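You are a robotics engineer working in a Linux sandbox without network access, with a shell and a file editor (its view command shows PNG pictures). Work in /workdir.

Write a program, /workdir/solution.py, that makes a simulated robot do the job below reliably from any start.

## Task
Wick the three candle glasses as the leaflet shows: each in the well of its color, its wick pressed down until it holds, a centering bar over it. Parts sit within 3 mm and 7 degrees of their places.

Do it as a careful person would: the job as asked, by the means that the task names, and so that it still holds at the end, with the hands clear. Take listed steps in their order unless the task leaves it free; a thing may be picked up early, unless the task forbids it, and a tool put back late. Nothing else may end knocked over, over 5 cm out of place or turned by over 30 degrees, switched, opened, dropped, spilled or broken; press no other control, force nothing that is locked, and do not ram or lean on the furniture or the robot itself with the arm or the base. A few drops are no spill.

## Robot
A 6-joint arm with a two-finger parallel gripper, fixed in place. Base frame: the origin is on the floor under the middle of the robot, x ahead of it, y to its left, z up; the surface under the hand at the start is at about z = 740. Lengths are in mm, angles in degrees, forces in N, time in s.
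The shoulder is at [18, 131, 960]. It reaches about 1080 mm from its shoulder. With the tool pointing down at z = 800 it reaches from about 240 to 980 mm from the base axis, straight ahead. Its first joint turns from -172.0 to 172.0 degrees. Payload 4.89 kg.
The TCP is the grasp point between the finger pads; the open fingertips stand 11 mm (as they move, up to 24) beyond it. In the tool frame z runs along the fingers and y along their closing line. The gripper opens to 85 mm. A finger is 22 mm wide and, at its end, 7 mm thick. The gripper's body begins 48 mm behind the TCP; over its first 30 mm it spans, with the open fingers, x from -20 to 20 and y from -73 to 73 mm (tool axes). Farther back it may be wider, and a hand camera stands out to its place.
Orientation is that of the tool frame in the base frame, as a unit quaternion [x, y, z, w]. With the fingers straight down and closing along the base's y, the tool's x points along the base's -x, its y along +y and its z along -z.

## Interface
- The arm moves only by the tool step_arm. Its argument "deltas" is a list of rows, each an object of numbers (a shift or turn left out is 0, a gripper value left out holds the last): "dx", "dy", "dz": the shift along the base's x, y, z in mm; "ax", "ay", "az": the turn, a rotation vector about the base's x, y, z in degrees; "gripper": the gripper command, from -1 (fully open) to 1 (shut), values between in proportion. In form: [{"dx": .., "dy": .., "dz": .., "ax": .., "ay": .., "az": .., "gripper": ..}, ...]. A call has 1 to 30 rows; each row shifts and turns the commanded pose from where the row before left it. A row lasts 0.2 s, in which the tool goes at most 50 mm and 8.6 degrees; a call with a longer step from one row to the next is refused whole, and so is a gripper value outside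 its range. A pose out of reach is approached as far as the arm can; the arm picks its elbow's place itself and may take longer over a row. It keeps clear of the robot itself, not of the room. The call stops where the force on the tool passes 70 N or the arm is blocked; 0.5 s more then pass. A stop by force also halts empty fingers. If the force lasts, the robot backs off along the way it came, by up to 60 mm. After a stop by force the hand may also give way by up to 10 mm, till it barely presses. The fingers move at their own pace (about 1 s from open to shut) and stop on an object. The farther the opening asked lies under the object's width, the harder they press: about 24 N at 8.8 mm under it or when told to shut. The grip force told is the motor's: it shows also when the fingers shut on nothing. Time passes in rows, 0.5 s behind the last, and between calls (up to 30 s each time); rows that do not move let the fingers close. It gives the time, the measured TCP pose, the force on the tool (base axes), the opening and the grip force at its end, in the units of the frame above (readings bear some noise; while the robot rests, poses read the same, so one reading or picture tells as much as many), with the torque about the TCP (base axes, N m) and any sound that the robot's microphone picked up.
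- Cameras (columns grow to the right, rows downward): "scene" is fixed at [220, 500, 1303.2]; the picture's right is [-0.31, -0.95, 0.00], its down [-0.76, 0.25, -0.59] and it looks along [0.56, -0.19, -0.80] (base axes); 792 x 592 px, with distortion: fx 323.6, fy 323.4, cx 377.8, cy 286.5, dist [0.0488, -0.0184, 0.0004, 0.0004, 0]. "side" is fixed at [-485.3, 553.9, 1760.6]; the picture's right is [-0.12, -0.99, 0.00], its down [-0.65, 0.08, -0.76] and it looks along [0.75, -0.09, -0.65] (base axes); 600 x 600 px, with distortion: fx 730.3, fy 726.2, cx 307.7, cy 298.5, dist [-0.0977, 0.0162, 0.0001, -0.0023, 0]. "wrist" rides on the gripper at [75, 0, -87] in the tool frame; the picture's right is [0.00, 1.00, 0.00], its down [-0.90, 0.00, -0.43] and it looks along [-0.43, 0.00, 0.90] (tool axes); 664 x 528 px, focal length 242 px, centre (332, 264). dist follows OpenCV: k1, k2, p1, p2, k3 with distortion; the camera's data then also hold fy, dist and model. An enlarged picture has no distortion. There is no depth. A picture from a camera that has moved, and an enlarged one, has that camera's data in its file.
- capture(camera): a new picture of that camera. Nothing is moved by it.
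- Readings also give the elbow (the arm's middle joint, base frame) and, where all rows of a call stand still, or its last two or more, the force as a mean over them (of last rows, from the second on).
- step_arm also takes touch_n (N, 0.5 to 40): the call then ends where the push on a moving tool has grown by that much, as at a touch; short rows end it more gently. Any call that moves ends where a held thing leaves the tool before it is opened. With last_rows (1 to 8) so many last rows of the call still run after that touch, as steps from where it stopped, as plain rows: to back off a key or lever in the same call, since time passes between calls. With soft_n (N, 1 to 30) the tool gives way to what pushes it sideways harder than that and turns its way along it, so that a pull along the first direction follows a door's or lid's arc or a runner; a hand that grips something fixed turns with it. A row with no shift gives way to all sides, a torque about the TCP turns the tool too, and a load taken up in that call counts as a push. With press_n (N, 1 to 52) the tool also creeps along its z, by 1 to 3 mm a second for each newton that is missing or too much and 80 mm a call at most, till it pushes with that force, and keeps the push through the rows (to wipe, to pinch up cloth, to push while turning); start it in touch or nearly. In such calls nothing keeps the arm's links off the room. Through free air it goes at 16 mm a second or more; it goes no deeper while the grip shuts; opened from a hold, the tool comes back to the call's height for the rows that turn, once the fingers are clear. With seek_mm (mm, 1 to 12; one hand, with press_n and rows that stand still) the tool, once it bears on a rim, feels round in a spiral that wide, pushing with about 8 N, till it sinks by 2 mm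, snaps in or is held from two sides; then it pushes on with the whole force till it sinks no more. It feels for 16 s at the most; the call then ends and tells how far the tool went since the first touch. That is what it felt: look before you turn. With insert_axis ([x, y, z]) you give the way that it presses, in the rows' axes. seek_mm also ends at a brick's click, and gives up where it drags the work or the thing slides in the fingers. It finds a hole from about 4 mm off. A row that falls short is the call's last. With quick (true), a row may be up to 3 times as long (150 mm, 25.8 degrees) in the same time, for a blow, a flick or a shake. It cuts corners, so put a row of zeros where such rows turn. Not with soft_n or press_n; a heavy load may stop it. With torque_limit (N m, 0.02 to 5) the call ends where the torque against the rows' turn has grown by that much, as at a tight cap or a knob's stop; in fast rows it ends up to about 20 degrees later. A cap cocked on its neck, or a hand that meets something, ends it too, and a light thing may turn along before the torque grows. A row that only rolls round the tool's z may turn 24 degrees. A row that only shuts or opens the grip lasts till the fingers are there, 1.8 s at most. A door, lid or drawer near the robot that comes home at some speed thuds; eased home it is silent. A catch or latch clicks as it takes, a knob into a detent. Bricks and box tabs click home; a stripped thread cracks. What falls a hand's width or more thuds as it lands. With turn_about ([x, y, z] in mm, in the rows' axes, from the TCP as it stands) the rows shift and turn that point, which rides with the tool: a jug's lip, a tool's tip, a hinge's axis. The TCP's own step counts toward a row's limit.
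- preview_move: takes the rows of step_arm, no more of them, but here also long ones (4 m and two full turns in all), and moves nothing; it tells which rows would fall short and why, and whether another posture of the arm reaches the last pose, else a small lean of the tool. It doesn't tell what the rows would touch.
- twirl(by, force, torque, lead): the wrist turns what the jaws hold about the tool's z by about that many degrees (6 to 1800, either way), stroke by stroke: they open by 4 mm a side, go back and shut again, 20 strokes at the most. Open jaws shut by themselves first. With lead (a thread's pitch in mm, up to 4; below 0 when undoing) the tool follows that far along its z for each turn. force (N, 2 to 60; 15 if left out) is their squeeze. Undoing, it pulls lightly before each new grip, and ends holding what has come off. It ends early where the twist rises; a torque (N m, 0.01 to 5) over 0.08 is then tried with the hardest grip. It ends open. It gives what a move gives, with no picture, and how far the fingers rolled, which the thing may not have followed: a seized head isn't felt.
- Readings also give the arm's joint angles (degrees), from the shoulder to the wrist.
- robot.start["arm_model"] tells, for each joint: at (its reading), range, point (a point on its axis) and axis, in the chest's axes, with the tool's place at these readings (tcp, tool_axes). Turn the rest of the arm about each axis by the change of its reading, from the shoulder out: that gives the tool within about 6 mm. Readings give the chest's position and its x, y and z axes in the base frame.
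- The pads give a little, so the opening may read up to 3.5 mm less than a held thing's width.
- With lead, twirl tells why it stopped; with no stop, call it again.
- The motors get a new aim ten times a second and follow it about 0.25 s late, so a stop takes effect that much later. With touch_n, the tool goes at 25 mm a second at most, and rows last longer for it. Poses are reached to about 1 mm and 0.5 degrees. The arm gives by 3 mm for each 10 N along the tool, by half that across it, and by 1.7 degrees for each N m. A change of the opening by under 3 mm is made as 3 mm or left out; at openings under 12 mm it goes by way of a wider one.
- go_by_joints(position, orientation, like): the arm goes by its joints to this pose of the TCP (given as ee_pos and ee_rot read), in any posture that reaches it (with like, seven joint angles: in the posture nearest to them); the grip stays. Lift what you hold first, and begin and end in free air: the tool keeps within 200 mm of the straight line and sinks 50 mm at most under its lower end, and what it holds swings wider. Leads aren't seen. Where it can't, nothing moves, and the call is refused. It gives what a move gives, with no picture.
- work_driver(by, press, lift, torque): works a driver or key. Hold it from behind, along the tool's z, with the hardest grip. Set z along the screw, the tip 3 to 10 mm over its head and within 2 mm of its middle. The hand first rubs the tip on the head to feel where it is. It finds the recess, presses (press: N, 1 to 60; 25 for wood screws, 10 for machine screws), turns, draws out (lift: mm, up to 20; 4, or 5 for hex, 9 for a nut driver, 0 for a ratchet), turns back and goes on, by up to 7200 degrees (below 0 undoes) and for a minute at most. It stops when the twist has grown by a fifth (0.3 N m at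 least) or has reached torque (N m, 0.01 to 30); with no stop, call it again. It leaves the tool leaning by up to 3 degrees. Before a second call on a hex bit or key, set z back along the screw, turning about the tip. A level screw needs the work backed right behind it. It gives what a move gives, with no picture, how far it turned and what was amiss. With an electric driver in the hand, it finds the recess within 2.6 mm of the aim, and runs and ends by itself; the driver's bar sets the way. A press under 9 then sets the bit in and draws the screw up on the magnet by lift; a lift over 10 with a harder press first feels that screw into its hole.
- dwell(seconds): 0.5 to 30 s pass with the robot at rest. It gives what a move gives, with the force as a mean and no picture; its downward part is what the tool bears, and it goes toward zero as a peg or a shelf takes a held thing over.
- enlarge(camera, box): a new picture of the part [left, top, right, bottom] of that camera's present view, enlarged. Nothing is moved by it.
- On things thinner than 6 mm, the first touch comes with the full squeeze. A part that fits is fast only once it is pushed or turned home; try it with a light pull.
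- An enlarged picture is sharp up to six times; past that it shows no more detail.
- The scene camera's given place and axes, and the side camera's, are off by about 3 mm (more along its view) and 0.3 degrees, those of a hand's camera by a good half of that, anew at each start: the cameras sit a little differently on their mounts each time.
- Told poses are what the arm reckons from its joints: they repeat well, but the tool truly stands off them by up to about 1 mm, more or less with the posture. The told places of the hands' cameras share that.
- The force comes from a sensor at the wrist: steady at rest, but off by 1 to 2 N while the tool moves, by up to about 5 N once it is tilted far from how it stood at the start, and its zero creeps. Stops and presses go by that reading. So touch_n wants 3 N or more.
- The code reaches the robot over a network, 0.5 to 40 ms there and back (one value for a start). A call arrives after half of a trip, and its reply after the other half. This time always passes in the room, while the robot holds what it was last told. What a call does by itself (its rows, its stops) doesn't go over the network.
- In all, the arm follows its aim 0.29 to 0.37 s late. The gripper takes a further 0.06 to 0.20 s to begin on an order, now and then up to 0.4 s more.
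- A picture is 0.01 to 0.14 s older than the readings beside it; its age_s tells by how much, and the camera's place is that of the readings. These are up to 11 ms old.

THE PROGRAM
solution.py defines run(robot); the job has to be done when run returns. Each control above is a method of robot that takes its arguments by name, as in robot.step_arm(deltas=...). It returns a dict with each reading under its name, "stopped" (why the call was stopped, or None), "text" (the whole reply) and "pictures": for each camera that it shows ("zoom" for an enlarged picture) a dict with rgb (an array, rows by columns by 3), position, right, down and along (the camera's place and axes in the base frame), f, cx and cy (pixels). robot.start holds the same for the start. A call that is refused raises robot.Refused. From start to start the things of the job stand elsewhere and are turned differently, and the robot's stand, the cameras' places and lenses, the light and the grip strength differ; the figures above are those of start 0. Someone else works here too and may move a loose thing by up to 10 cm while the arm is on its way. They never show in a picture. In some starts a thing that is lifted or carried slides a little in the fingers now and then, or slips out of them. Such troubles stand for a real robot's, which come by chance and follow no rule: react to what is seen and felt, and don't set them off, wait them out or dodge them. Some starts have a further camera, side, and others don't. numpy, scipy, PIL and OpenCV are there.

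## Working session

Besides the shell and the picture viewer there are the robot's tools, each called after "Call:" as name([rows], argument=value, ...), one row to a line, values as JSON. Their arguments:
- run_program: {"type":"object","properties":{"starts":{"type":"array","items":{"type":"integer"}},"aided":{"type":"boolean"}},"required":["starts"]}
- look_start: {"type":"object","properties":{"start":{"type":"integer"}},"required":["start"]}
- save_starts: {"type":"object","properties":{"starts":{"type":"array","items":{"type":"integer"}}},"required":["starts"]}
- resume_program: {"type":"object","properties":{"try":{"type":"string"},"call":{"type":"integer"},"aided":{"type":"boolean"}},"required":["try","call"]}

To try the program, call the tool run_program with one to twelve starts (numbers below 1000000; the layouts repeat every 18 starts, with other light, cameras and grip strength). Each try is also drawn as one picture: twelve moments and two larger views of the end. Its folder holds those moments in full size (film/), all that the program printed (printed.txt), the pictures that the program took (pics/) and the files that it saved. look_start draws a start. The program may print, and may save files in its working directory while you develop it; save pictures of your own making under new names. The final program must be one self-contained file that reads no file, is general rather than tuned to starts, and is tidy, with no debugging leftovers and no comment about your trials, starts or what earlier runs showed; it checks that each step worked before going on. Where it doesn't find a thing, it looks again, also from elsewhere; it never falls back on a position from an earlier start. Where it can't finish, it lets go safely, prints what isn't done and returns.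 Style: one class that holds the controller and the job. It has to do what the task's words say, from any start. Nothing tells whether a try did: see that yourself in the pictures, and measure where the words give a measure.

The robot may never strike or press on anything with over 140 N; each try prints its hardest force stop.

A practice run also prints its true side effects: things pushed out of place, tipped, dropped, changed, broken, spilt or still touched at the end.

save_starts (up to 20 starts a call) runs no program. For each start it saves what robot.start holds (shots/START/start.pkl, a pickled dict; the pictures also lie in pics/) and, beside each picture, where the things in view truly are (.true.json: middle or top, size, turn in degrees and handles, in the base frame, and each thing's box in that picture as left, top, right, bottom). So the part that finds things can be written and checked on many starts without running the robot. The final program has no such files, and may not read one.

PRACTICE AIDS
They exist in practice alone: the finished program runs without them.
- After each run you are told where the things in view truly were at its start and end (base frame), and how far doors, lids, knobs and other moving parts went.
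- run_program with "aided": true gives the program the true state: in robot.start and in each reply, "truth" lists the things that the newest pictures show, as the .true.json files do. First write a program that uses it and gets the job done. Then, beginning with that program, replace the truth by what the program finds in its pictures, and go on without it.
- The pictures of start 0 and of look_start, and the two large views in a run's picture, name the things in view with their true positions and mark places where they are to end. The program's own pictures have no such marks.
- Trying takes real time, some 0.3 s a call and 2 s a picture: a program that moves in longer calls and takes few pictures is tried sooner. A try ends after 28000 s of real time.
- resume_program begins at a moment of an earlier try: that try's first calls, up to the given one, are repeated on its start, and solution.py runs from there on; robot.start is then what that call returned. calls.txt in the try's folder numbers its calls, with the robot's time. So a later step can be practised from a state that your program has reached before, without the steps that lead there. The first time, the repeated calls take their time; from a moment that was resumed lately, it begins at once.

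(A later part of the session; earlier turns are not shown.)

```bash
cd /workdir && sed -n 1,480p solution.py
```

```text
"""Wick three candle glasses: glasses into their wells, wicks pressed home, centering bars on top.

Everything is found with the hand camera, which is first calibrated on the tray. Poses are 4 x 4
matrices in the base frame (mm). A thing's origin is the middle of its foot, with z along its
upright axis and x along its length.
"""
import re
from contextlib import suppress
from itertools import permutations, product
from types import SimpleNamespace

import cv2
import numpy as np
from scipy import ndimage
from scipy.optimize import least_squares
from scipy.spatial.transform import Rotation


class CandleWicker:
    """The arm's controller, its eyes and the job. A step that fails raises RuntimeError."""

    # Hue of each glass and of its label, in degrees, with the table's grey as white.
    HUES = {"yellow": 51, "green": 128, "blue": -143}

    # Sizes of the parts.
    TRAY = (-150, 150, -62, 42, 22)  # x from, x to, y from, y to, height; wells lie on y = 0
    WELL_X, WELL_RADIUS, WELL_FLOOR = (-100, 0, 100), 27.6, 8
    LABEL = (-35, 35, -58, -34)
    GLASS_RADIUS, GLASS_HEIGHT, GLASS_FLOOR, GLASS_WALL = 27, 66, 6, 2.1
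    STAND = (-90, 90, -25, 25, 18)
    SOCKET_X, SOCKET_RADIUS, SOCKET_FLOOR = (-60, 0, 60), 11, 6
    WICK_LENGTH, WICK_WIDTH, TAB_RADIUS = 111, 3, 10.05
    BAR = (-40, 40, -9, 9, 14)
    BAR_STEP, BAR_BOSS, BAR_HOLE, BAR_FUNNEL = 4, 22, 2.3, 4.7
    LEAFLET_HALF, LEAFLET_BACK, LEAFLET_HEIGHT = 210, 134, 265

    # The hand.
    FULL_OPENING, PALM = 85, -48
    TOOL_DOWN = np.diag([-1.0, 1.0, -1.0])
    HAND_BOXES = np.array([[(-24, -77, -82), (24, 77, -45)],  # palm (tool frame)
                           [(-44, -66, -150), (44, 66, -68)],  # gripper body
                           [(30, -29, -134), (112, 29, -68)],  # camera
                           [(-52, -52, -240), (52, 52, -136)]], float)  # flange
    JOINT_RADIUS = 58

    # Extra room kept round the leaflet, which is too light to be felt when it is brushed.
    LEAFLET_BERTH = (14, 8, 8)

    # Heights: of a carried thing over the table, and of the hand over a grasp when it looks.
    CARRY_HEIGHT, HOVER = 30, 60

    def __init__(self, robot):
        self.robot = robot
        self.sounds = []
        self.note(robot.start)
        self.aim = self.tool.copy()
        self.idle_force = self.force
        self.read_arm(robot.start)
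        self.table = 740.0
        self.table_outline = None
        self.mount = np.eye(4)
        self.things = []
        self.held = None
        self.wells = {}
        self.missed = []
        first = self.make_view(robot.start["pictures"]["wrist"])
        self.told_mount = np.linalg.inv(self.tool) @ first.told
        self.lens = first.lens
        self.picture_size = np.array(first.rgb.shape[1::-1])
        self.take_white(first)

    # ------------------------------------------------------------------ the job

    def run(self):
        steps = [(part, colour) for part in ("glass", "wick", "bar") for colour in self.HUES]
        try:
            self.find_layout()
            for _ in range(3):
                while steps:
                    self.install(*steps[0])
                    steps.pop(0)
                steps = self.review()
                if not steps:
                    break
        except (RuntimeError, self.robot.Refused) as trouble:
            print(f"Stopped: {trouble}.")
        left = ", ".join(f"{colour} {part}" for part, colour in steps)
        print(f"Not done: {left}." if steps else "All three glasses are wicked.")
        self.rise_to(260)

    def install(self, part, colour):
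        """Put one part in its place at the well of this colour, starting afresh after a mishap."""
        height, put = {"glass": (0, self.put_glass), "wick": (self.GLASS_FLOOR, self.put_wick),
                       "bar": (self.GLASS_HEIGHT - self.BAR_STEP, self.put_bar)}[part]
        seat = self.raised(self.wells[colour], height)
        for _ in range(10):
            try:
                thing = self.locate(colour if part == "glass" else part)
                self.pick(thing)
                put(seat)
                self.release(seat)
                if part != "wick" and not self.shows_in_place(thing):
                    raise RuntimeError("it does not show in its place")
                thing.placed, thing.astray = colour, False
                return
            except (RuntimeError, self.robot.Refused) as trouble:
                print(f"{colour} {part}: {trouble}")
                self.let_go()
        raise RuntimeError(f"the {colour} {part} could not be put in place")

    def put_glass(self, seat):
        def sink_home(goal):
            if self.lower(goal, push=6) > 3:
                self.feel_down(push=8)
            return self.tool[2, 3] - goal[2, 3] < 3.5

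        self.insert(seat, self.TRAY[4] - self.WELL_FLOOR + 8, sink_home)

    def put_wick(self, seat):
        def press_home(goal):
            if self.lower(goal, push=3) < 10:
                room = self.apply(self.held.hold, (0, 0, self.WICK_LENGTH))[2] - self.PALM
                self.press_down(self.raised(self.tool, -room - 12), 40)
            return "snap" in self.sounds

        self.insert(seat, self.GLASS_HEIGHT - self.GLASS_FLOOR + 8, press_home)

    def put_bar(self, seat):
        wick_top = self.GLASS_FLOOR + self.WICK_LENGTH
        hover = wick_top - self.GLASS_HEIGHT + self.BAR_STEP + 8
        self.insert(seat, hover, lambda goal: self.lower(goal, push=5) < 2.5)

    def insert(self, seat, hover, goes_home):
        """Bring the held part hover mm over its seat and down; try beside that if it is not home."""
        for offset in ((0, 0), (0, 0), (2, 0), (-2, 0), (0, 2), (0, -2)):
            goal = self.carry(seat @ self.pose((*offset, 0)), hover)
            if goes_home(goal):
                return
            self.move(self.raised(self.aim, goal[2, 3] + hover - self.aim[2, 3]))
            self.check_hold(pushed=True)
        raise RuntimeError("it does not go home")

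    def shows_in_place(self, thing):
        """Whether a glass or bar is seen where it was put."""
        def vary(start, values):
            return start @ self.pose(values[:3], (0, 0, values[3]))

        view = self.zoom(self.apply(thing.pose, self.corners(thing.kind)))
        play = 1 if thing.kind == "bar" else 0.3
        pose, share = self.fit([view], thing.kind, thing.pose, vary, (play, play, 3, 3), (2, 1.5, 1),
                               thing.kind == "bar")
        off = pose[:3, 3] - thing.pose[:3, 3]
        return share > 0.4 and np.linalg.norm(off[:2]) < 3 and off[2] < 3

    def review(self):
        """The steps to do again because a bar no longer shows on its glass."""
        steps = []
        for bar in self.all_of("bar"):
            self.travel(self.viewpoint(bar.pose[:3, 3], 230, self.heading(bar.pose[:, 1]), 15))
            if not self.shows_in_place(bar):
                steps.append(("bar", bar.placed))
                bar.placed, bar.astray = None, True
        return steps

    # ------------------------------------------------------------------ handling

    def pick(self, thing):
        grasp = self.plan_grasp(thing)
        self.travel(self.raised(grasp.tool, self.HOVER), grasp.opening)
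        before = thing.pose
        self.measure(thing.stand or thing)
        if self.distance(before, thing.pose) > 4:
            raise RuntimeError("it has moved")
        tool = thing.pose @ np.linalg.inv(before) @ grasp.tool
        self.settle(self.raised(tool, self.HOVER - 5))
        thing.astray = True
        if self.move(tool, touch_n=5):
            self.settle(tool)
        elif self.distance(self.tool, tool) > 4:
            raise RuntimeError("the fingers met something")
        self.grip(0)
        if abs(self.opening - grasp.width) > min(4.5, grasp.width / 2):
            raise RuntimeError("the fingers did not close on it")
        thing.hold = np.linalg.inv(self.tool) @ thing.pose
        thing.hold[1, 3] -= self.apply(thing.hold, self.middle(thing.kind))[1]
        thing.stand, thing.width = None, self.opening
        self.forget(thing)
        self.held = thing
        self.move(self.raised(self.aim, self.CARRY_HEIGHT))
        if self.tilt(thing.pose) > 20 or thing.width > 60:
            raise RuntimeError("it has to be set down straight and taken anew")
        self.check_hold()

    def check_hold(self, pushed=False, look=True):
        """Make sure that the thing is still held, and see how. True if it has slid in the fingers."""
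        thing = self.held
        if self.opening < thing.width - min(5, thing.width / 2):
            thing.pose = self.pose((*(self.tool @ thing.hold)[:2, 3], self.table))
            self.things.append(thing)
            self.held = None
            raise RuntimeError("it slipped out of the fingers")
        hold = self.find_hold(thing, pushed) if look else thing.hold
        slid = self.distance(hold, thing.hold) > 3
        if slid or pushed:
            thing.hold = hold
        return slid

    def carry(self, seat, hover, parking=False):
        """Bring the held thing to hover mm over a seat. Gives the tool's pose that would seat it."""
        touches = 0
        for _ in range(10):
            goal = self.plan_placing(seat, parking)
            for leg in self.route(self.raised(goal, hover), extra=12 * touches):
                arrived = self.move(*leg, touch_n=4)
                touches += not arrived
                if self.check_hold(pushed=not arrived, look=not parking) or not arrived:
                    break
            else:
                goal = self.plan_placing(seat, parking, like=goal)
                self.settle(self.raised(goal, hover - 2))
                return goal
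        raise RuntimeError("it could not be carried to its place")

    def lower(self, goal, push):
        """Lower the held thing until it bears this push. Gives how far over goal that is."""
        self.sounds.clear()
        self.idle_force = self.force
        self.press_down(self.raised(goal, -6), push)
        return self.tool[2, 3] - goal[2, 3]

    def release(self, pose):
        """Open the fingers round the held thing, which then rests at pose, and rise clear of it."""
        thing, self.held = self.held, None
        self.move(self.raised(self.aim, max(self.tool[2, 3] - self.aim[2, 3], 0)))
        self.grip(self.opening + 11)
        thing.pose = pose
        self.things.append(thing)
        self.move(self.raised(self.aim, 80))

    def let_go(self):
        """Set whatever is held on a free spot, as upright as it can be; raise the open hand."""
        for seat in self.parking_seats() if self.held else ():
            try:
                self.lower(self.carry(seat, 25, parking=True), push=3)
                break
            except RuntimeError:
                if not self.held:
                    break
        if self.held:
            self.lower(self.raised(self.tool, self.table - self.lowest(self.tool, self.held)), push=3)
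            self.release(self.tool @ self.held.hold)
        elif self.tool[2, 3] < self.table + 170:
            self.grip(self.opening + 11)
        self.rise_to(170)

    def rise_to(self, height):
        self.move(self.raised(self.aim, max(self.table + height - self.aim[2, 3], 0)))

    # ------------------------------------------------------------------ where things are

    def all_of(self, kind):
        return [thing for thing in self.things if thing.kind == kind]

    def add(self, kind, pose, stand=None):
        """Note a thing. It is placed at a colour's well; astray, it may lie any way round."""
        thing = SimpleNamespace(kind=kind, pose=pose, stand=stand, placed=None, astray=False)
        self.things.append(thing)
        if kind == "stand":
            for x in self.SOCKET_X:
                self.add("wick", pose @ self.pose((x, 0, self.SOCKET_FLOOR)), thing)
        return thing

    def forget(self, thing):
        self.things = [other for other in self.things if other is not thing]

    def shift(self, thing, pose):
        """Note a thing's new pose. The stand takes its wicks along."""
        if thing.kind in ("stand", "bar") and pose[:3, 0] @ thing.pose[:3, 0] < 0:
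            pose = pose @ self.pose(turn=(0, 0, 180))
        for wick in self.things:
            if wick.stand is thing:
                wick.pose = pose @ np.linalg.inv(thing.pose) @ wick.pose
        thing.pose = pose

    def overview(self, azimuth, radius=540):
        """A view over the table from high up, as near as the arm gets to this side of its base."""
        toward = np.array([np.cos(np.radians(azimuth)), np.sin(np.radians(azimuth))])
        with suppress(RuntimeError):
            self.travel(self.tool_pose((*(self.base + radius * toward), self.table + 440), azimuth, 12),
                        self.FULL_OPENING)
        return self.capture()

    def survey(self, centre, spread=26, radius=540):
        middle = self.heading(centre[:2, 3] - self.base)
        return [self.overview(middle + turn, radius) for turn in (-spread, 0, spread)]

    def find_layout(self):
        views = self.find_tray()
        self.outline_table(views)
        self.find_leaflet(views)
        self.update(views, self.tray.pose, 600)
        views += self.calibrate()
        self.read_labels(views[-2:])
        self.update(views, self.tray.pose, 600)

    def find_tray(self):
        """Look round until the tray shows, then find it in a survey. Gives the survey's views."""
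        start = self.heading(self.tool[:2, 3] - self.base)
        self.rise_to(400)
        for turn in (0, -25, 25, -50, 50, -75, 75):
            pose = self.match_tray([self.overview(start + turn)], self.tool)
            views = [] if pose is None else self.survey(pose)
            pose = self.match_tray(views, pose) if views else None
            if pose is not None:
                self.tray = self.add("tray", pose)
                return views
        raise RuntimeError("the tray was not found")

    def match_tray(self, views, centre):
        """The pose near centre at which the tray's colour and outline show best, if they do."""
        matches = [(0, None)]
        for (score, pose), turn in product(self.search(views, "tray", centre, 600, 3), (0, 180)):
            pose, share = self.fit_on_table(views, "tray", self.turned(pose, (0, 0, turn)), (12, 8, 5, 3, 2))
            if share > 0.33:
                matches.append((score * share, pose))
        return max(matches, key=lambda match: match[0])[1]

    def find_leaflet(self, views):
        """The hand has to keep clear of it. If its outline is unclear, look from more places."""
        score, pose = self.search_leaflet(views)
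        pose, share = self.fit_on_table(views, "leaflet", pose, (30, 16, 10, 6, 3))
        if share < 0.45 or score < 1.3:
            score, pose = self.search_leaflet(views + self.survey(self.tray.pose, 16, 680))
        if score > 1:
            self.add("leaflet", pose)

    def calibrate(self):
        """Find the camera's true mounting and the tray's pose from close views from several sides.

        Gives two wide views taken on the way.
        """
        top = self.apply(self.tray.pose, self.rectangle(*self.TRAY))
        across = self.heading(self.tray.pose[:, 1])
        close, wide = [], []
        for turn, lean in ((0, 25), (75, 0), (0, 0), (-75, 0), (-160, -15)):
            self.travel(self.viewpoint(top.mean(0), 270, across + turn, lean))
            close.append(self.zoom(top))
            if abs(turn) == 75:
                wide.append(self.capture())

        def vary(start, values):
            self.mount = self.pose(values[4:7], values[7:])
            return start @ self.pose(values[:3], (0, 0, values[3]))

        spreads = (10, 10, 3, 10, 3, 3, 5, 0.3, 0.3, 0.3)
        pose, share = self.fit(close, "tray", self.tray.pose, vary, spreads, (8, 5, 3, 1.5, 1, 1))
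        if share < 0.6:
            raise RuntimeError("the tray could not be measured")
        self.tray.pose, self.table = pose, pose[2, 3]
        return wide

    def read_labels(self, views):
        """Give each well the colour of its label."""
        x0, x1, y0, y1 = self.LABEL
        patch = np.mgrid[x0 + 3:x1 - 2:2, y0 + 2:y1 - 1:2, self.TRAY[4]:self.TRAY[4] + 1]

        def match(x, colour):
            label = self.apply(self.tray.pose, patch.reshape(3, -1).T + (x, 0, 0))
            return sum(self.sample(self.colours(view)[colour], self.project(view, label)).mean()
                       for view in views)

        order = max(permutations(self.WELL_X), key=lambda xs: sum(map(match, xs, self.HUES)))
        if sorted(map(match, order, self.HUES))[1] < 0.3:
            raise RuntimeError("the labels of the wells could not be told apart")
        for colour, x in zip(self.HUES, order):
            self.wells[colour] = self.tray.pose @ self.pose((x, 0, self.WELL_FLOOR))

    def update(self, views, centre, radius):
        """Bring the loose things near centre up to date. Gives those that the views show."""
        shown = []
        for kind in ("stand", *self.HUES, "bar"):
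            known = [thing for thing in self.all_of(kind) if not thing.placed]
            count = (len(self.WELL_X) if kind == "bar" else 1) - len(self.all_of(kind)) + len(known)
            if not count:
                continue
            found = []
            for score, pose in self.search(views, kind, centre, radius, count + 2):
                pose, share = self.fit_on_table(views, kind, pose, (10, 6, 3, 2))
                if share > 0.4:
                    found.append((score * share, pose))
            found = [pose for _, pose in sorted(found, key=lambda item: -item[0])[:count]]
            found.sort(key=lambda pose: min((self.distance(pose, t.pose) for t in known), default=0))
            for pose in found:
                old = min(known, key=lambda thing: self.distance(pose, thing.pose), default=None)
                room = len(self.all_of(kind)) < (len(self.WELL_X) if kind == "bar" else 1)
                if old is None or (room and self.distance(pose, old.pose) > 20):
                    shown.append(self.add(kind, pose))
                elif len(views) > 1 or self.distance(pose, old.pose) < 150:
                    self.shift(old, pose)
                    known = [thing for thing in known if thing is not old]
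                    shown.append(old)
        return shown

    def locate(self, kind):
        """A loose part of this kind, just seen from close by. One that is astray comes first."""
        for turn, spread, radius in ((0, 26, 540), (70, 16, 680), (-70, 40, 600), (140, 30, 520)):
            views = []
            loose = [thing for thing in self.all_of(kind) if not thing.placed]
            if loose:
                first = min(loose, key=lambda t: (not t.astray, self.distance(t.pose, self.tray.pose)))
                pose = first.pose
                yaw = self.heading(pose[:2, 3] - self.base) + turn
                self.travel(self.viewpoint(pose[:3, 3], 300, yaw), self.FULL_OPENING)
                views.append(self.capture())
                shown = self.update(views, pose, 180)
                if first.astray:
                    if self.recover(first, yaw - turn / 2):
                        return first
                else:
                    loose = [thing for thing in self.all_of(kind)
                             if any((thing.stand or thing) is other for other in shown)]
                    if loose:
                        return min(loose, key=lambda thing: self.distance(thing.pose, pose))
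            self.update(views + self.survey(self.tray.pose, spread, radius), self.tray.pose, 600)
        raise RuntimeError("it was not found")

    def recover(self, thing, yaw):
        """Look for a part from three sides, widely and then closely. True if it was found."""
        pose = thing.pose
        for radius, distance, least in ((170, 320, 0.3), (70, 250, 0.48)):
            centre = self.apply(pose, self.middle(thing.kind))
            space = np.vstack([self.circle(radius, z, corners=8) + (*centre[:2], 0) for z in
                               (self.table, self.apply(pose, self.corners(thing.kind))[:, 2].max())])
            views = []
            for turn in (-100, 0, 100):
                self.travel(self.viewpoint(centre, distance, yaw + turn, 20), self.FULL_OPENING)
                views.append(self.zoom(space, 0))
            pose, share = self.find_in_space(views, thing, pose, radius)
            if share < least:
                return False
        thing.pose, thing.stand = pose, None
        return True

    def measure(self, thing):
        """Take a thing's exact pose from an enlarged view."""
        view = self.zoom(self.apply(thing.pose, self.corners(thing.kind)))
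        pose = thing.pose
        if not thing.astray:
            pose, _ = self.fit_on_table([view], thing.kind, pose, (6, 3))
        pose, share = self.fit_on_table([view], thing.kind, pose, (2, 1.5, 1), thing.kind not in self.HUES)
        if share < 0.45:
            raise RuntimeError("it is not where it was")
        self.shift(thing, pose)

    # ------------------------------------------------------------------ geometry

    @staticmethod
    def pose(position=(0, 0, 0), turn=(0, 0, 0)):
        """A pose from a position and a rotation (a matrix, or a rotation vector in degrees)."""
        pose = np.eye(4)
        is_matrix = np.ndim(turn) == 2
        pose[:3, :3] = turn if is_matrix else Rotation.from_rotvec(turn, degrees=True).as_matrix()
        pose[:3, 3] = position
        return pose

    @staticmethod
    def apply(pose, points):
        return np.asarray(points, float) @ pose[:3, :3].T + pose[:3, 3]

    @staticmethod
    def turn_between(start, end):
        """Rotation vector (base axes, degrees) that takes one pose's axes to another's."""
        return Rotation.from_matrix(end[:3, :3] @ start[:3, :3].T).as_rotvec(degrees=True)

    @staticmethod
    def heading(vector):
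        return np.degrees(np.arctan2(vector[1], vector[0]))

    @staticmethod
    def wrap(angle):
```

```bash
cd /workdir && cat src/p2_geom.py src/p4_move.py src/p5_boxes.py src/p9_tail.py
```

```text
    # ------------------------------------------------------------------ geometry

    @staticmethod
    def pose(position=(0, 0, 0), turn=(0, 0, 0)):
        """A pose from a position and a rotation (a matrix, or a rotation vector in degrees)."""
        pose = np.eye(4)
        is_matrix = np.ndim(turn) == 2
        pose[:3, :3] = turn if is_matrix else Rotation.from_rotvec(turn, degrees=True).as_matrix()
        pose[:3, 3] = position
        return pose

    @staticmethod
    def apply(pose, points):
        return np.asarray(points, float) @ pose[:3, :3].T + pose[:3, 3]

    @staticmethod
    def turn_between(start, end):
        """Rotation vector (base axes, degrees) that takes one pose's axes to another's."""
        return Rotation.from_matrix(end[:3, :3] @ start[:3, :3].T).as_rotvec(degrees=True)

    @staticmethod
    def heading(vector):
        return np.degrees(np.arctan2(vector[1], vector[0]))

    @staticmethod
    def wrap(angle):
        return (angle + 180) % 360 - 180

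    @staticmethod
    def distance(a, b):
        return np.linalg.norm(a[:3, 3] - b[:3, 3])

    @staticmethod
    def tilt(pose):
        return np.degrees(np.arccos(np.clip(pose[2, 2], -1, 1)))

    def raised(self, pose, height):
        return self.pose((0, 0, height)) @ pose

    def turned(self, pose, turn):
        """The pose turned about its own origin by a rotation vector in the base axes."""
        return self.pose(pose[:3, 3], self.pose(turn=turn)[:3, :3] @ pose[:3, :3])

    def tool_pose(self, position, yaw, lean=0.0, roll=0.0):
        """Fingers down, the camera looking toward yaw; lean tips the fingers that way."""
        tilt = Rotation.from_euler("ZYX", [yaw, -lean, roll], degrees=True).as_matrix()
        return self.pose(position, tilt @ self.TOOL_DOWN)

    @staticmethod
    def circle(radius, z, x=0.0, corners=48):
        angle = np.linspace(0, 2 * np.pi, corners, endpoint=False)
        return np.c_[x + radius * np.cos(angle), radius * np.sin(angle), np.full(corners, z)]

    @staticmethod
    def rectangle(x0, x1, y0, y1, z):
        return np.array([[x0, y0, z], [x1, y0, z], [x1, y1, z], [x0, y1, z]], float)

    def corners(self, kind):
        """Points, in the thing's own frame, whose convex hull is its outline."""
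        if kind in self.HUES:
            rings = ((self.GLASS_RADIUS - 2, 0), (self.GLASS_RADIUS, 2),
                     (self.GLASS_RADIUS, self.GLASS_HEIGHT - 1.2),
                     (self.GLASS_RADIUS - 1, self.GLASS_HEIGHT))
            return np.vstack([self.circle(radius, z) for radius, z in rings])
        if kind == "wick":
            return np.vstack([self.circle(self.TAB_RADIUS, 0, corners=24), (0, 0, self.WICK_LENGTH)])
        if kind == "leaflet":
            half, back, top = self.LEAFLET_HALF, self.LEAFLET_BACK, self.LEAFLET_HEIGHT
            return np.array([[-half, 0, 0], [half, 0, 0], [half, back, top], [-half, back, top]])
        *sides, top = {"tray": self.TRAY, "stand": self.STAND, "bar": self.BAR}[kind]
        foot = self.BAR_STEP if kind == "bar" else 0
        return np.vstack([self.rectangle(*sides, foot), self.rectangle(*sides, top)])

    def bar_faces(self):
        """The bar's outlines face by face, each with the face's outward direction."""
        _, end, _, side, top = self.BAR
        step, boss = self.BAR_STEP, self.BAR_BOSS
        half = np.array([(boss - 1, 0), (boss - 1, step), (end, step), (end, top)])
        profile = np.insert(np.vstack([half, half[::-1] * (-1, 1)]), 1, side, 1)
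        tip = np.array([(end, y, z) for y, z in ((side, step), (side, top), (-side, top), (-side, step))])
        faces = [((0, 0, 1), self.rectangle(*self.BAR)),
                 ((0, 0, 1), self.circle(self.BAR_HOLE, top, corners=12)),
                 ((0, 0, -1), self.circle(self.BAR_FUNNEL, 0, corners=16)),
                 ((0, 0, -1), self.rectangle(-boss, boss, -side, side, 0))]
        for sign in (1, -1):
            faces += [((0, sign, 0), profile * (1, sign, 1)), ((sign, 0, 0), tip * (sign, 1, 1)),
                      ((0, 0, -1), self.rectangle(sign * boss, sign * end, -side, side, step))]
        return faces

    def middle(self, kind):
        """The middle of a glass, wick or bar, in its own frame."""
        return np.array([0, 0, self.corners(kind)[:, 2].max() / 2])

    def lowest(self, tool, load):
        """The height of a held thing's lowest point at this pose of the tool."""
        return self.apply(tool @ load.hold, self.surface(load.kind))[:, 2].min()

    def surface(self, kind):
        """Points spread over the thing, in its own frame, to keep the hand clear of."""
        if kind in self.HUES:
            levels = np.linspace(0, self.GLASS_HEIGHT, 7)
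            return np.vstack([self.circle(self.GLASS_RADIUS, z, corners=24) for z in levels])
        if kind == "wick":
            stem = np.linspace((0, 0, 0), (0, 0, self.WICK_LENGTH), 16)
            return np.vstack([stem, self.corners(kind)])
        if kind == "leaflet":
            size = np.array([self.LEAFLET_HALF, self.LEAFLET_BACK, self.LEAFLET_HEIGHT])
            x, y = np.mgrid[-1:1:27j, -1:1:41j].reshape(2, -1)
            return np.c_[x, y, 1 - abs(y)] * (size + self.LEAFLET_BERTH) + (0, self.LEAFLET_BACK, 0)
        x0, x1, y0, y1, top = {"tray": self.TRAY, "stand": self.STAND, "bar": self.BAR}[kind]
        x, y, z = np.meshgrid(np.linspace(x0, x1, int(x1 - x0) // 8 + 1),
                              np.linspace(y0, y1, int(y1 - y0) // 8 + 1), (0, top))
        shell = (z == top) | (kind == "bar")
        return np.c_[x[shell], y[shell], z[shell]]

    # ------------------------------------------------------------------ planning

    def pinches(self, thing):
        """Ways to pinch a part: cost, point and closing direction in its own frame, and width."""
        if thing.kind == "bar":
            _, end, _, side, top = self.BAR
            ways = [(abs(x) / 12, x, (0, 1, 0), 2 * side) for x in (0, -12, 12, -24, 24, -32, 32)]
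            ways += [(12, 0, (1, 0, 0), 2 * end), (12, 0, (0, 0, 1), top)]
            return [(cost, (x, 0, top / 2), sign * np.array(closing), width)
                    for cost, x, closing, width in ways for sign in (1, -1)]
        if thing.kind == "wick":
            width, top = self.WICK_WIDTH, self.WICK_LENGTH
            depths = (45,) if self.tilt(thing.pose) > 60 else (20, 4)
        else:
            width, top, depths = 2 * self.GLASS_RADIUS, self.GLASS_HEIGHT, (18,)
        return [(3 * rank, (0, 0, top - depth), closing, width)
                for rank, depth in enumerate(depths) for closing in self.circle(1, 0, corners=36)]

    def plan_grasp(self, thing):
        """The grasp that is in reach, keeps clear of the others and lets the part be set upright."""
        floor = self.apply(thing.pose, self.surface(thing.kind))[:, 2].min()
        options = []
        for cost, point, closing, width in self.pinches(thing):
            closing = thing.pose[:3, :3] @ closing
            if abs(closing[2]) > (0.1 if self.tilt(thing.pose) > 60 and width < 5 else 0.5):
                continue
            tip = self.finger_reach(width)
            for lean in range(-60, 41, 5):
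                tool = self.tool_pose((0, 0, 0), self.heading(closing) - 90, lean,
                                      np.degrees(np.arcsin(closing[2])))
                tool[:3, 3] = self.apply(thing.pose, point)
                tool[:3, 3] -= (tip - 1.5) * tool[:3, 2] if thing.kind == "bar" else 0
                corner = self.apply(tool, self.rectangle(-11.5, 11.5, 0, 0, tip))[:, 2].min()
                tool[2, 3] += max(floor + 2 - corner, 0)
                up = thing.pose[:3, 2] @ tool[:3, :3]
                later = np.degrees(np.arctan2(-up[0], -up[2]))
                if self.tilt(thing.pose) > 135 and width > 60:  # a bar turns over by way of its side
                    later -= 90 * np.sign(later)
                useless = abs(up[1]) > 0.5 or not -62 < later < 38
                effort = cost + (abs(lean) + abs(later)) / 10 + 10 * abs(closing[2]) + 40 * useless
                for tight, spare in enumerate((14, 7) if thing.kind == "bar" else (20, 10)):
                    options.append((effort + tight, tool, min(width + spare, self.FULL_OPENING), width))
        best = self.choose(options, self.obstacles(thing))
        if best is None:
            raise RuntimeError("it cannot be reached")
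        return SimpleNamespace(tool=best[1], opening=best[2], width=best[3])

    def plan_placing(self, seat, parking, like=None):
        """The tool pose that puts the held thing on a seat; with like, the one nearest to that."""
        turns = (0, 180) if self.held.kind == "bar" and not parking else range(0, 360, 5)
        tools = [self.turned(seat, (0, 0, turn)) @ np.linalg.inv(self.held.hold) for turn in turns]
        if like is not None:
            return min(tools, key=lambda tool: np.linalg.norm(self.turn_between(like, tool)))
        beneath = [thing for thing in self.things
                   if thing.placed and np.linalg.norm(thing.pose[:2, 3] - seat[:2, 3]) < 10]
        opening = min(self.opening + 11, self.FULL_OPENING)
        options = [(np.linalg.norm(self.turn_between(self.tool, tool)) / 200, tool, opening)
                   for tool in tools]
        best = self.choose(options, self.obstacles(*beneath))
        if best is None:
            raise RuntimeError("its place cannot be reached with this hold")
        return best[1]

    def parking_seats(self):
        """Poses on a free spot for the held thing, from upright to just as it hangs."""
        kind, now = self.held.kind, self.tool @ self.held.hold
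        others = self.obstacles()[::5, :2]

        def cost(spot):
            crowded = max(170 - np.linalg.norm(others - spot, axis=1).min(), 0)
            awkward = max(abs(np.linalg.norm(spot - self.base) - 560) - 100, 0)
            near_edge = max(130 - self.inside_table(spot), 0)
            return np.linalg.norm(spot - now[:2, 3]) + 6 * (crowded + awkward + near_edge)

        spot = min(np.mgrid[-600:601:30, -600:601:30].reshape(2, -1).T + self.tray.pose[:2, 3], key=cost)
        turns = (0, 25, -25, 90, -90, 105, -105) if kind == "bar" else (0,)
        rests = [self.pose(turn=(turn, 0, 0)) for turn in turns]
        rests.append(self.pose(turn=now[:3, :3]))
        return [self.pose((*spot, self.table + 3 - self.apply(rest, self.surface(kind))[:, 2].min())) @ rest
                for rest in rests]

    def viewpoint(self, point, distance, yaw, lean=0):
        """A tool pose from which the point shows, clear of the fingers, at about that distance."""
        options = []
        for turn, tip, farther in product(range(-180, 180, 15), range(-30, 46, 5), (0, 60, 120)):
            tool = self.tool_pose((0, 0, 0), yaw + turn, tip)
            sight = self.told_mount[:3, 3] + (distance + farther) * np.array([-0.14, 0, 0.99])
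            tool[:3, 3] = point - tool[:3, :3] @ sight
            options.append((abs(turn) / 15 + abs(tip - lean) / 10 + farther / 30, tool,
                            self.FULL_OPENING))
        best = self.choose(options, self.obstacles(), margins=(25, 15), lift=0)
        if best is None:
            raise RuntimeError("there is no free place to look from")
        return best[1]

    def choose(self, options, obstacles, margins=(10, 7, 4, 1.5), lift=80):
        """Of (cost, tool pose, opening, ...), the cheapest that the hand can come down to."""
        best, best_cost = None, np.inf
        for option in sorted(options, key=lambda option: option[0]):
            cost, tool, opening = option[:3]
            if cost >= best_cost:
                break
            arm = self.posture(tool)
            spare = min(arm.spare, self.posture(self.raised(tool, lift)).spare)
            if spare < 0 or abs(arm.roll) > 165 or self.tilt(tool) < 115:
                continue
            if any(self.distance(tool, missed) < 70
                   and np.linalg.norm(self.turn_between(tool, missed)) < 20 for missed in self.missed):
                continue
            cost += abs(arm.roll) / 120 if lift else 0
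            for margin in margins:
                total = cost + 6 * (1 - margin / margins[0])
                if total >= best_cost:
                    break
                if self.headroom(tool, opening, obstacles, margin) <= 0:
                    best, best_cost = option, total
        return best

    def obstacles(self, *ignored):
        clouds = [self.apply(thing.pose, self.surface(thing.kind)) for thing in self.things
                  if not any(thing is other for other in ignored)]
        return np.vstack(clouds + [np.zeros((0, 3))])

    def headroom(self, tool, opening, obstacles, margin, load=None):
        """How far hand, wrist and load must rise from a pose to be over the table and obstacles."""
        joints = self.posture(tool).joints
        parts = [(tool, np.concatenate([self.finger_boxes(opening), self.HAND_BOXES])),
                 (np.eye(4), joints[:, None] + [[-self.JOINT_RADIUS], [self.JOINT_RADIUS]])]
        if load:
            points = self.surface(load.kind)
            parts.append((tool @ load.hold, np.array([[points.min(0), points.max(0)]])))
        rise = -np.inf
        for frame, boxes in parts:
            up = frame[2, :3] + 1e-9
            rise = max(rise, self.table + 1 - frame[2, 3] - (boxes * up).min(1).sum(1).min())
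            local = self.apply(np.linalg.inv(frame), obstacles)
            for boxes in (np.array([[boxes.min((0, 1)), boxes.max((0, 1))]]), boxes):
                ends = (local[:, None, None] - boxes - [[-margin], [margin]]) / up
                enter, leave = ends.min(2).max(2), ends.max(2).min(2)
                local = local[(enter < leave).any(1)]
            rise = max(rise, leave[enter < leave].max(initial=-np.inf))
        return rise

    def read_arm(self, start):
        """Take the arm's link lengths from its model."""
        model = start["arm_model"]
        points = np.array(model["point"]) + start["chest position"]
        axes = np.array(model["axis"])
        self.base, self.shoulder_height = points[0, :2], points[1, 2]
        self.links = [np.linalg.norm(np.cross(points[b] - points[a], axes[1]))
                      for a, b in ((1, 3), (3, 4))]
        self.side_offset = (points[5] - points[0]) @ axes[1]
        self.wrist_offset = abs((points[6] - points[5]) @ axes[5])
        self.tool_length = abs((model["tcp"] - np.array(model["point"][5])) @ axes[6])

    def posture(self, tool):
        """For a tool pose: the first and last joint's angles, the reach to spare, the wrist's joints."""
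        along = tool[:3, 2]
        wrist = tool[:3, 3] - self.tool_length * along
        out = wrist[:2] - self.base
        swing = np.arctan2(out[1], out[0]) - np.arcsin(
            self.side_offset / max(np.linalg.norm(out), self.side_offset))
        side = np.array([-np.sin(swing), np.cos(swing), 0])
        ahead = np.cross(along, side)
        ahead /= np.linalg.norm(ahead)
        bend = wrist - self.wrist_offset * ahead
        forearm = bend - self.side_offset * side
        span = forearm - (*self.base, self.shoulder_height)
        stretch, (upper, lower) = np.linalg.norm(span), self.links
        bow = np.arccos(min((upper ** 2 + stretch ** 2 - lower ** 2) / (2 * upper * stretch), 1))
        elbow_ahead = upper * np.sin(np.arccos(span[2] / stretch) - bow)
        roll = np.degrees(np.arctan2(np.cross(ahead, -tool[:3, 0]) @ along, ahead @ -tool[:3, 0]))
        return SimpleNamespace(swing=np.degrees(swing), roll=roll,
                               spare=min(0.988 * (upper + lower) - stretch, stretch - 220, elbow_ahead + 80),
                               joints=np.array([wrist, bend, forearm]))

    def track(self, goal, bow, spacing):
        """Poses from here to goal along a line that is bowed to one side and kept within reach."""
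        start = self.aim
        arms = self.posture(start), self.posture(goal)
        twist = arms[1].swing - arms[0].swing - (arms[1].roll - arms[0].roll)
        rest = self.turn_between(self.turned(start, (0, 0, twist)), goal)
        rest = self.pose(turn=(0, 0, -twist))[:3, :3] @ rest
        way = goal[:3, 3] - start[:3, 3]
        aside = bow * np.cross(way, (0, 0, 1))
        steps = max(np.linalg.norm(way[:2]) * (1 + abs(bow)) / spacing, abs(twist) / 8,
                    np.linalg.norm(rest) / 5)
        poses = [self.pose(share * way + np.sin(np.pi * share) * aside)
                 @ self.turned(self.turned(start, share * rest), (0, 0, share * twist))
                 for share in np.linspace(0, 1, int(steps) + 2)]
        for pose in poses[1:-1]:
            for _ in range(30):
                out = pose[:2, 3] - self.base
                short = -self.posture(pose).spare
                if short <= 3:
                    break
                inward = 1 if np.linalg.norm(out) > 600 else -1
                pose[:2, 3] -= inward * out / np.linalg.norm(out) * min(short, 20)
        return poses

    def route(self, goal, opening=0, extra=0):
        """The lowest way to goal over everything seen, with extra mm to spare, in short legs.

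        A load is carried low and over the table; the empty hand passes high over all parts.
        """
        obstacles, widest, load = self.obstacles(), max(self.opening, opening), self.held
        margin, spacing = (8, 16) if load else (20, 35)
        best_cost = np.inf
        for bow in (0, 0.15, -0.15, 0.3, -0.3, 0.5, -0.5, 0.8, -0.8):
            poses = self.track(goal, bow, spacing)
            places = np.array([pose[:3, 3] for pose in poses])
            steps = np.linalg.norm(np.diff(places[:, :2], axis=0), axis=1)
            if steps.sum() >= best_cost:
                break
            gone = np.r_[0, steps.cumsum()]
            levels = []
            for pose, near in zip(poses, np.minimum(gone, gone[-1] - gone)):
                rise = self.headroom(pose, widest, obstacles, min(margin, 3 + near / 4), load)
                if load:
                    rise = max(rise, self.table + self.CARRY_HEIGHT - self.lowest(pose, load))
                else:
                    rise = max(rise, 0, self.table + 160 - pose[2, 3])
                levels.append(pose[2, 3] + rise)
            levels = np.maximum(levels[:-1], levels[1:]) + extra
            cost = (steps * (1 + (levels - min(levels.min(), places[:, 2].min())) / 25)).sum()
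            if load:
                cost += 100 * sum(self.inside_table(place) < 40 for place in places)
            if cost < best_cost:
                best_cost, best = cost, (poses, levels)
        legs, last = [[]], self.aim
        for start, end, level in zip(best[0], best[0][1:], best[1]):
            for pose in (start, end):
                legs[-1].append(self.raised(pose, level - pose[2, 3]))
                if self.distance(last, legs[-1][-1]) > 26:
                    last = legs[-1][-1]
                    legs.append([])
        legs[-1].append(goal)
        return legs

    def travel(self, goal, opening=None):
        """Take the empty hand to a pose."""
        poses = [pose for leg in self.route(goal, opening or 0) for pose in leg]
        if not self.move(*poses, opening=opening):
            self.missed.append(goal)
            raise RuntimeError("the arm was stopped on its way")

    # ------------------------------------------------------------------ moving

    def note(self, reply):
        self.tool = self.pose(reply["ee_pos"], Rotation.from_quat(reply["ee_rot"]).as_matrix())
        self.opening = float(np.clip(reply["gripper_width"], 0, self.FULL_OPENING))
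        self.force = np.array(reply.get("mean force", reply["ft_force"]), float)
        for line in reply["text"].splitlines():
            if line.startswith("heard"):
                self.sounds += re.findall("[a-z]+", line)[1:]

    def move(self, *poses, opening=None, pace=45, **options):
        """Go through the poses in straight rows of at most pace mm. False if stopped before."""
        rows = []
        for pose in poses:
            shift, turn = pose[:3, 3] - self.aim[:3, 3], self.turn_between(self.aim, pose)
            count = int(np.ceil(max(np.linalg.norm(shift) / pace, np.linalg.norm(turn) / 8) - 1e-6))
            row = map(float, np.r_[shift, turn] / max(count, 1))
            rows += [dict(zip(("dx", "dy", "dz", "ax", "ay", "az"), row))] * count
            self.aim = pose.copy()
        rows += [{"dz": 0.0}, {"dz": 0.0}]
        if opening is not None:
            rows[0] = {**rows[0], "gripper": self.grip_command(opening)}
        for first in range(0, len(rows), 30):
            reply = self.robot.step_arm(deltas=rows[first:first + 30], **options)
            self.note(reply)
            if reply["stopped"] or "out of reach" in reply["text"]:
                self.aim = self.tool.copy()
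                return False
        return True

    def settle(self, goal):
        """Go to a pose in free air and take out what the arm misses it by."""
        self.move(goal)
        for _ in range(3):
            miss = goal[:3, 3] - self.tool[:3, 3]
            if np.linalg.norm(miss) < 0.6:
                break
            self.move(self.pose(0.7 * miss) @ self.aim)
        self.aim = goal.copy()

    def press_down(self, goal, push):
        """Go down toward goal, giving way sideways, until the load bears this push or snaps home."""
        free_steps = 2
        for _ in range(40):
            above, load = self.tool[2, 3] - goal[2, 3], self.force - self.idle_force
            if load[2] > push or above < 1 or "snap" in self.sounds:
                return
            free_steps = free_steps + 1 if load[2] < 2 else 0
            if free_steps < 3:
                aside = 0.1 * load[:2] * (np.linalg.norm(load[:2]) > 1.5)
                self.move(self.pose((*aside, -1.5)) @ self.aim)
            else:
                depth, pace = (above - 16, 3) if above > 26 else (above, 1.5)
                if not self.move(self.raised(self.aim, -depth), pace=pace, touch_n=3):
                    free_steps = -1

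    def feel_down(self, push):
        """Feel round for the hole on whose rim the held thing bears, and press it in."""
        self.note(self.robot.step_arm(deltas=[{"dz": 0.0}] * 3, press_n=push, seek_mm=2,
                                      insert_axis=[0, 0, -1]))
        self.aim = self.tool.copy()

    def grip_command(self, opening):
        return float(np.clip(1 - 2 * opening / self.FULL_OPENING, -1, 1))

    def grip(self, opening):
        self.note(self.robot.step_arm(deltas=[{"gripper": self.grip_command(opening)}]))

    @staticmethod
    def finger_reach(opening):
        """How far the fingertips stand beyond the TCP at this opening."""
        return np.sqrt(57 ** 2 - (opening / 2 - 6) ** 2) - 32.7

    def finger_boxes(self, opening):
        """Boxes round the pads, the fingers and their links, as low and high corners (tool frame)."""
        pad, tip = opening / 2, self.finger_reach(opening)
        boxes = np.array([[(-11.5, pad, tip - 38), (11.5, pad + 7.5, tip)],
                          [(-8, pad + 3, tip - 38), (8, pad + 15, tip - 4)],
                          [(-20, pad + 1, -60), (20, pad + 31, tip - 36)]])
        return np.concatenate([boxes, np.sort(boxes * (1, -1, 1), axis=1)])


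def run(robot):
    CandleWicker(robot).run()
```

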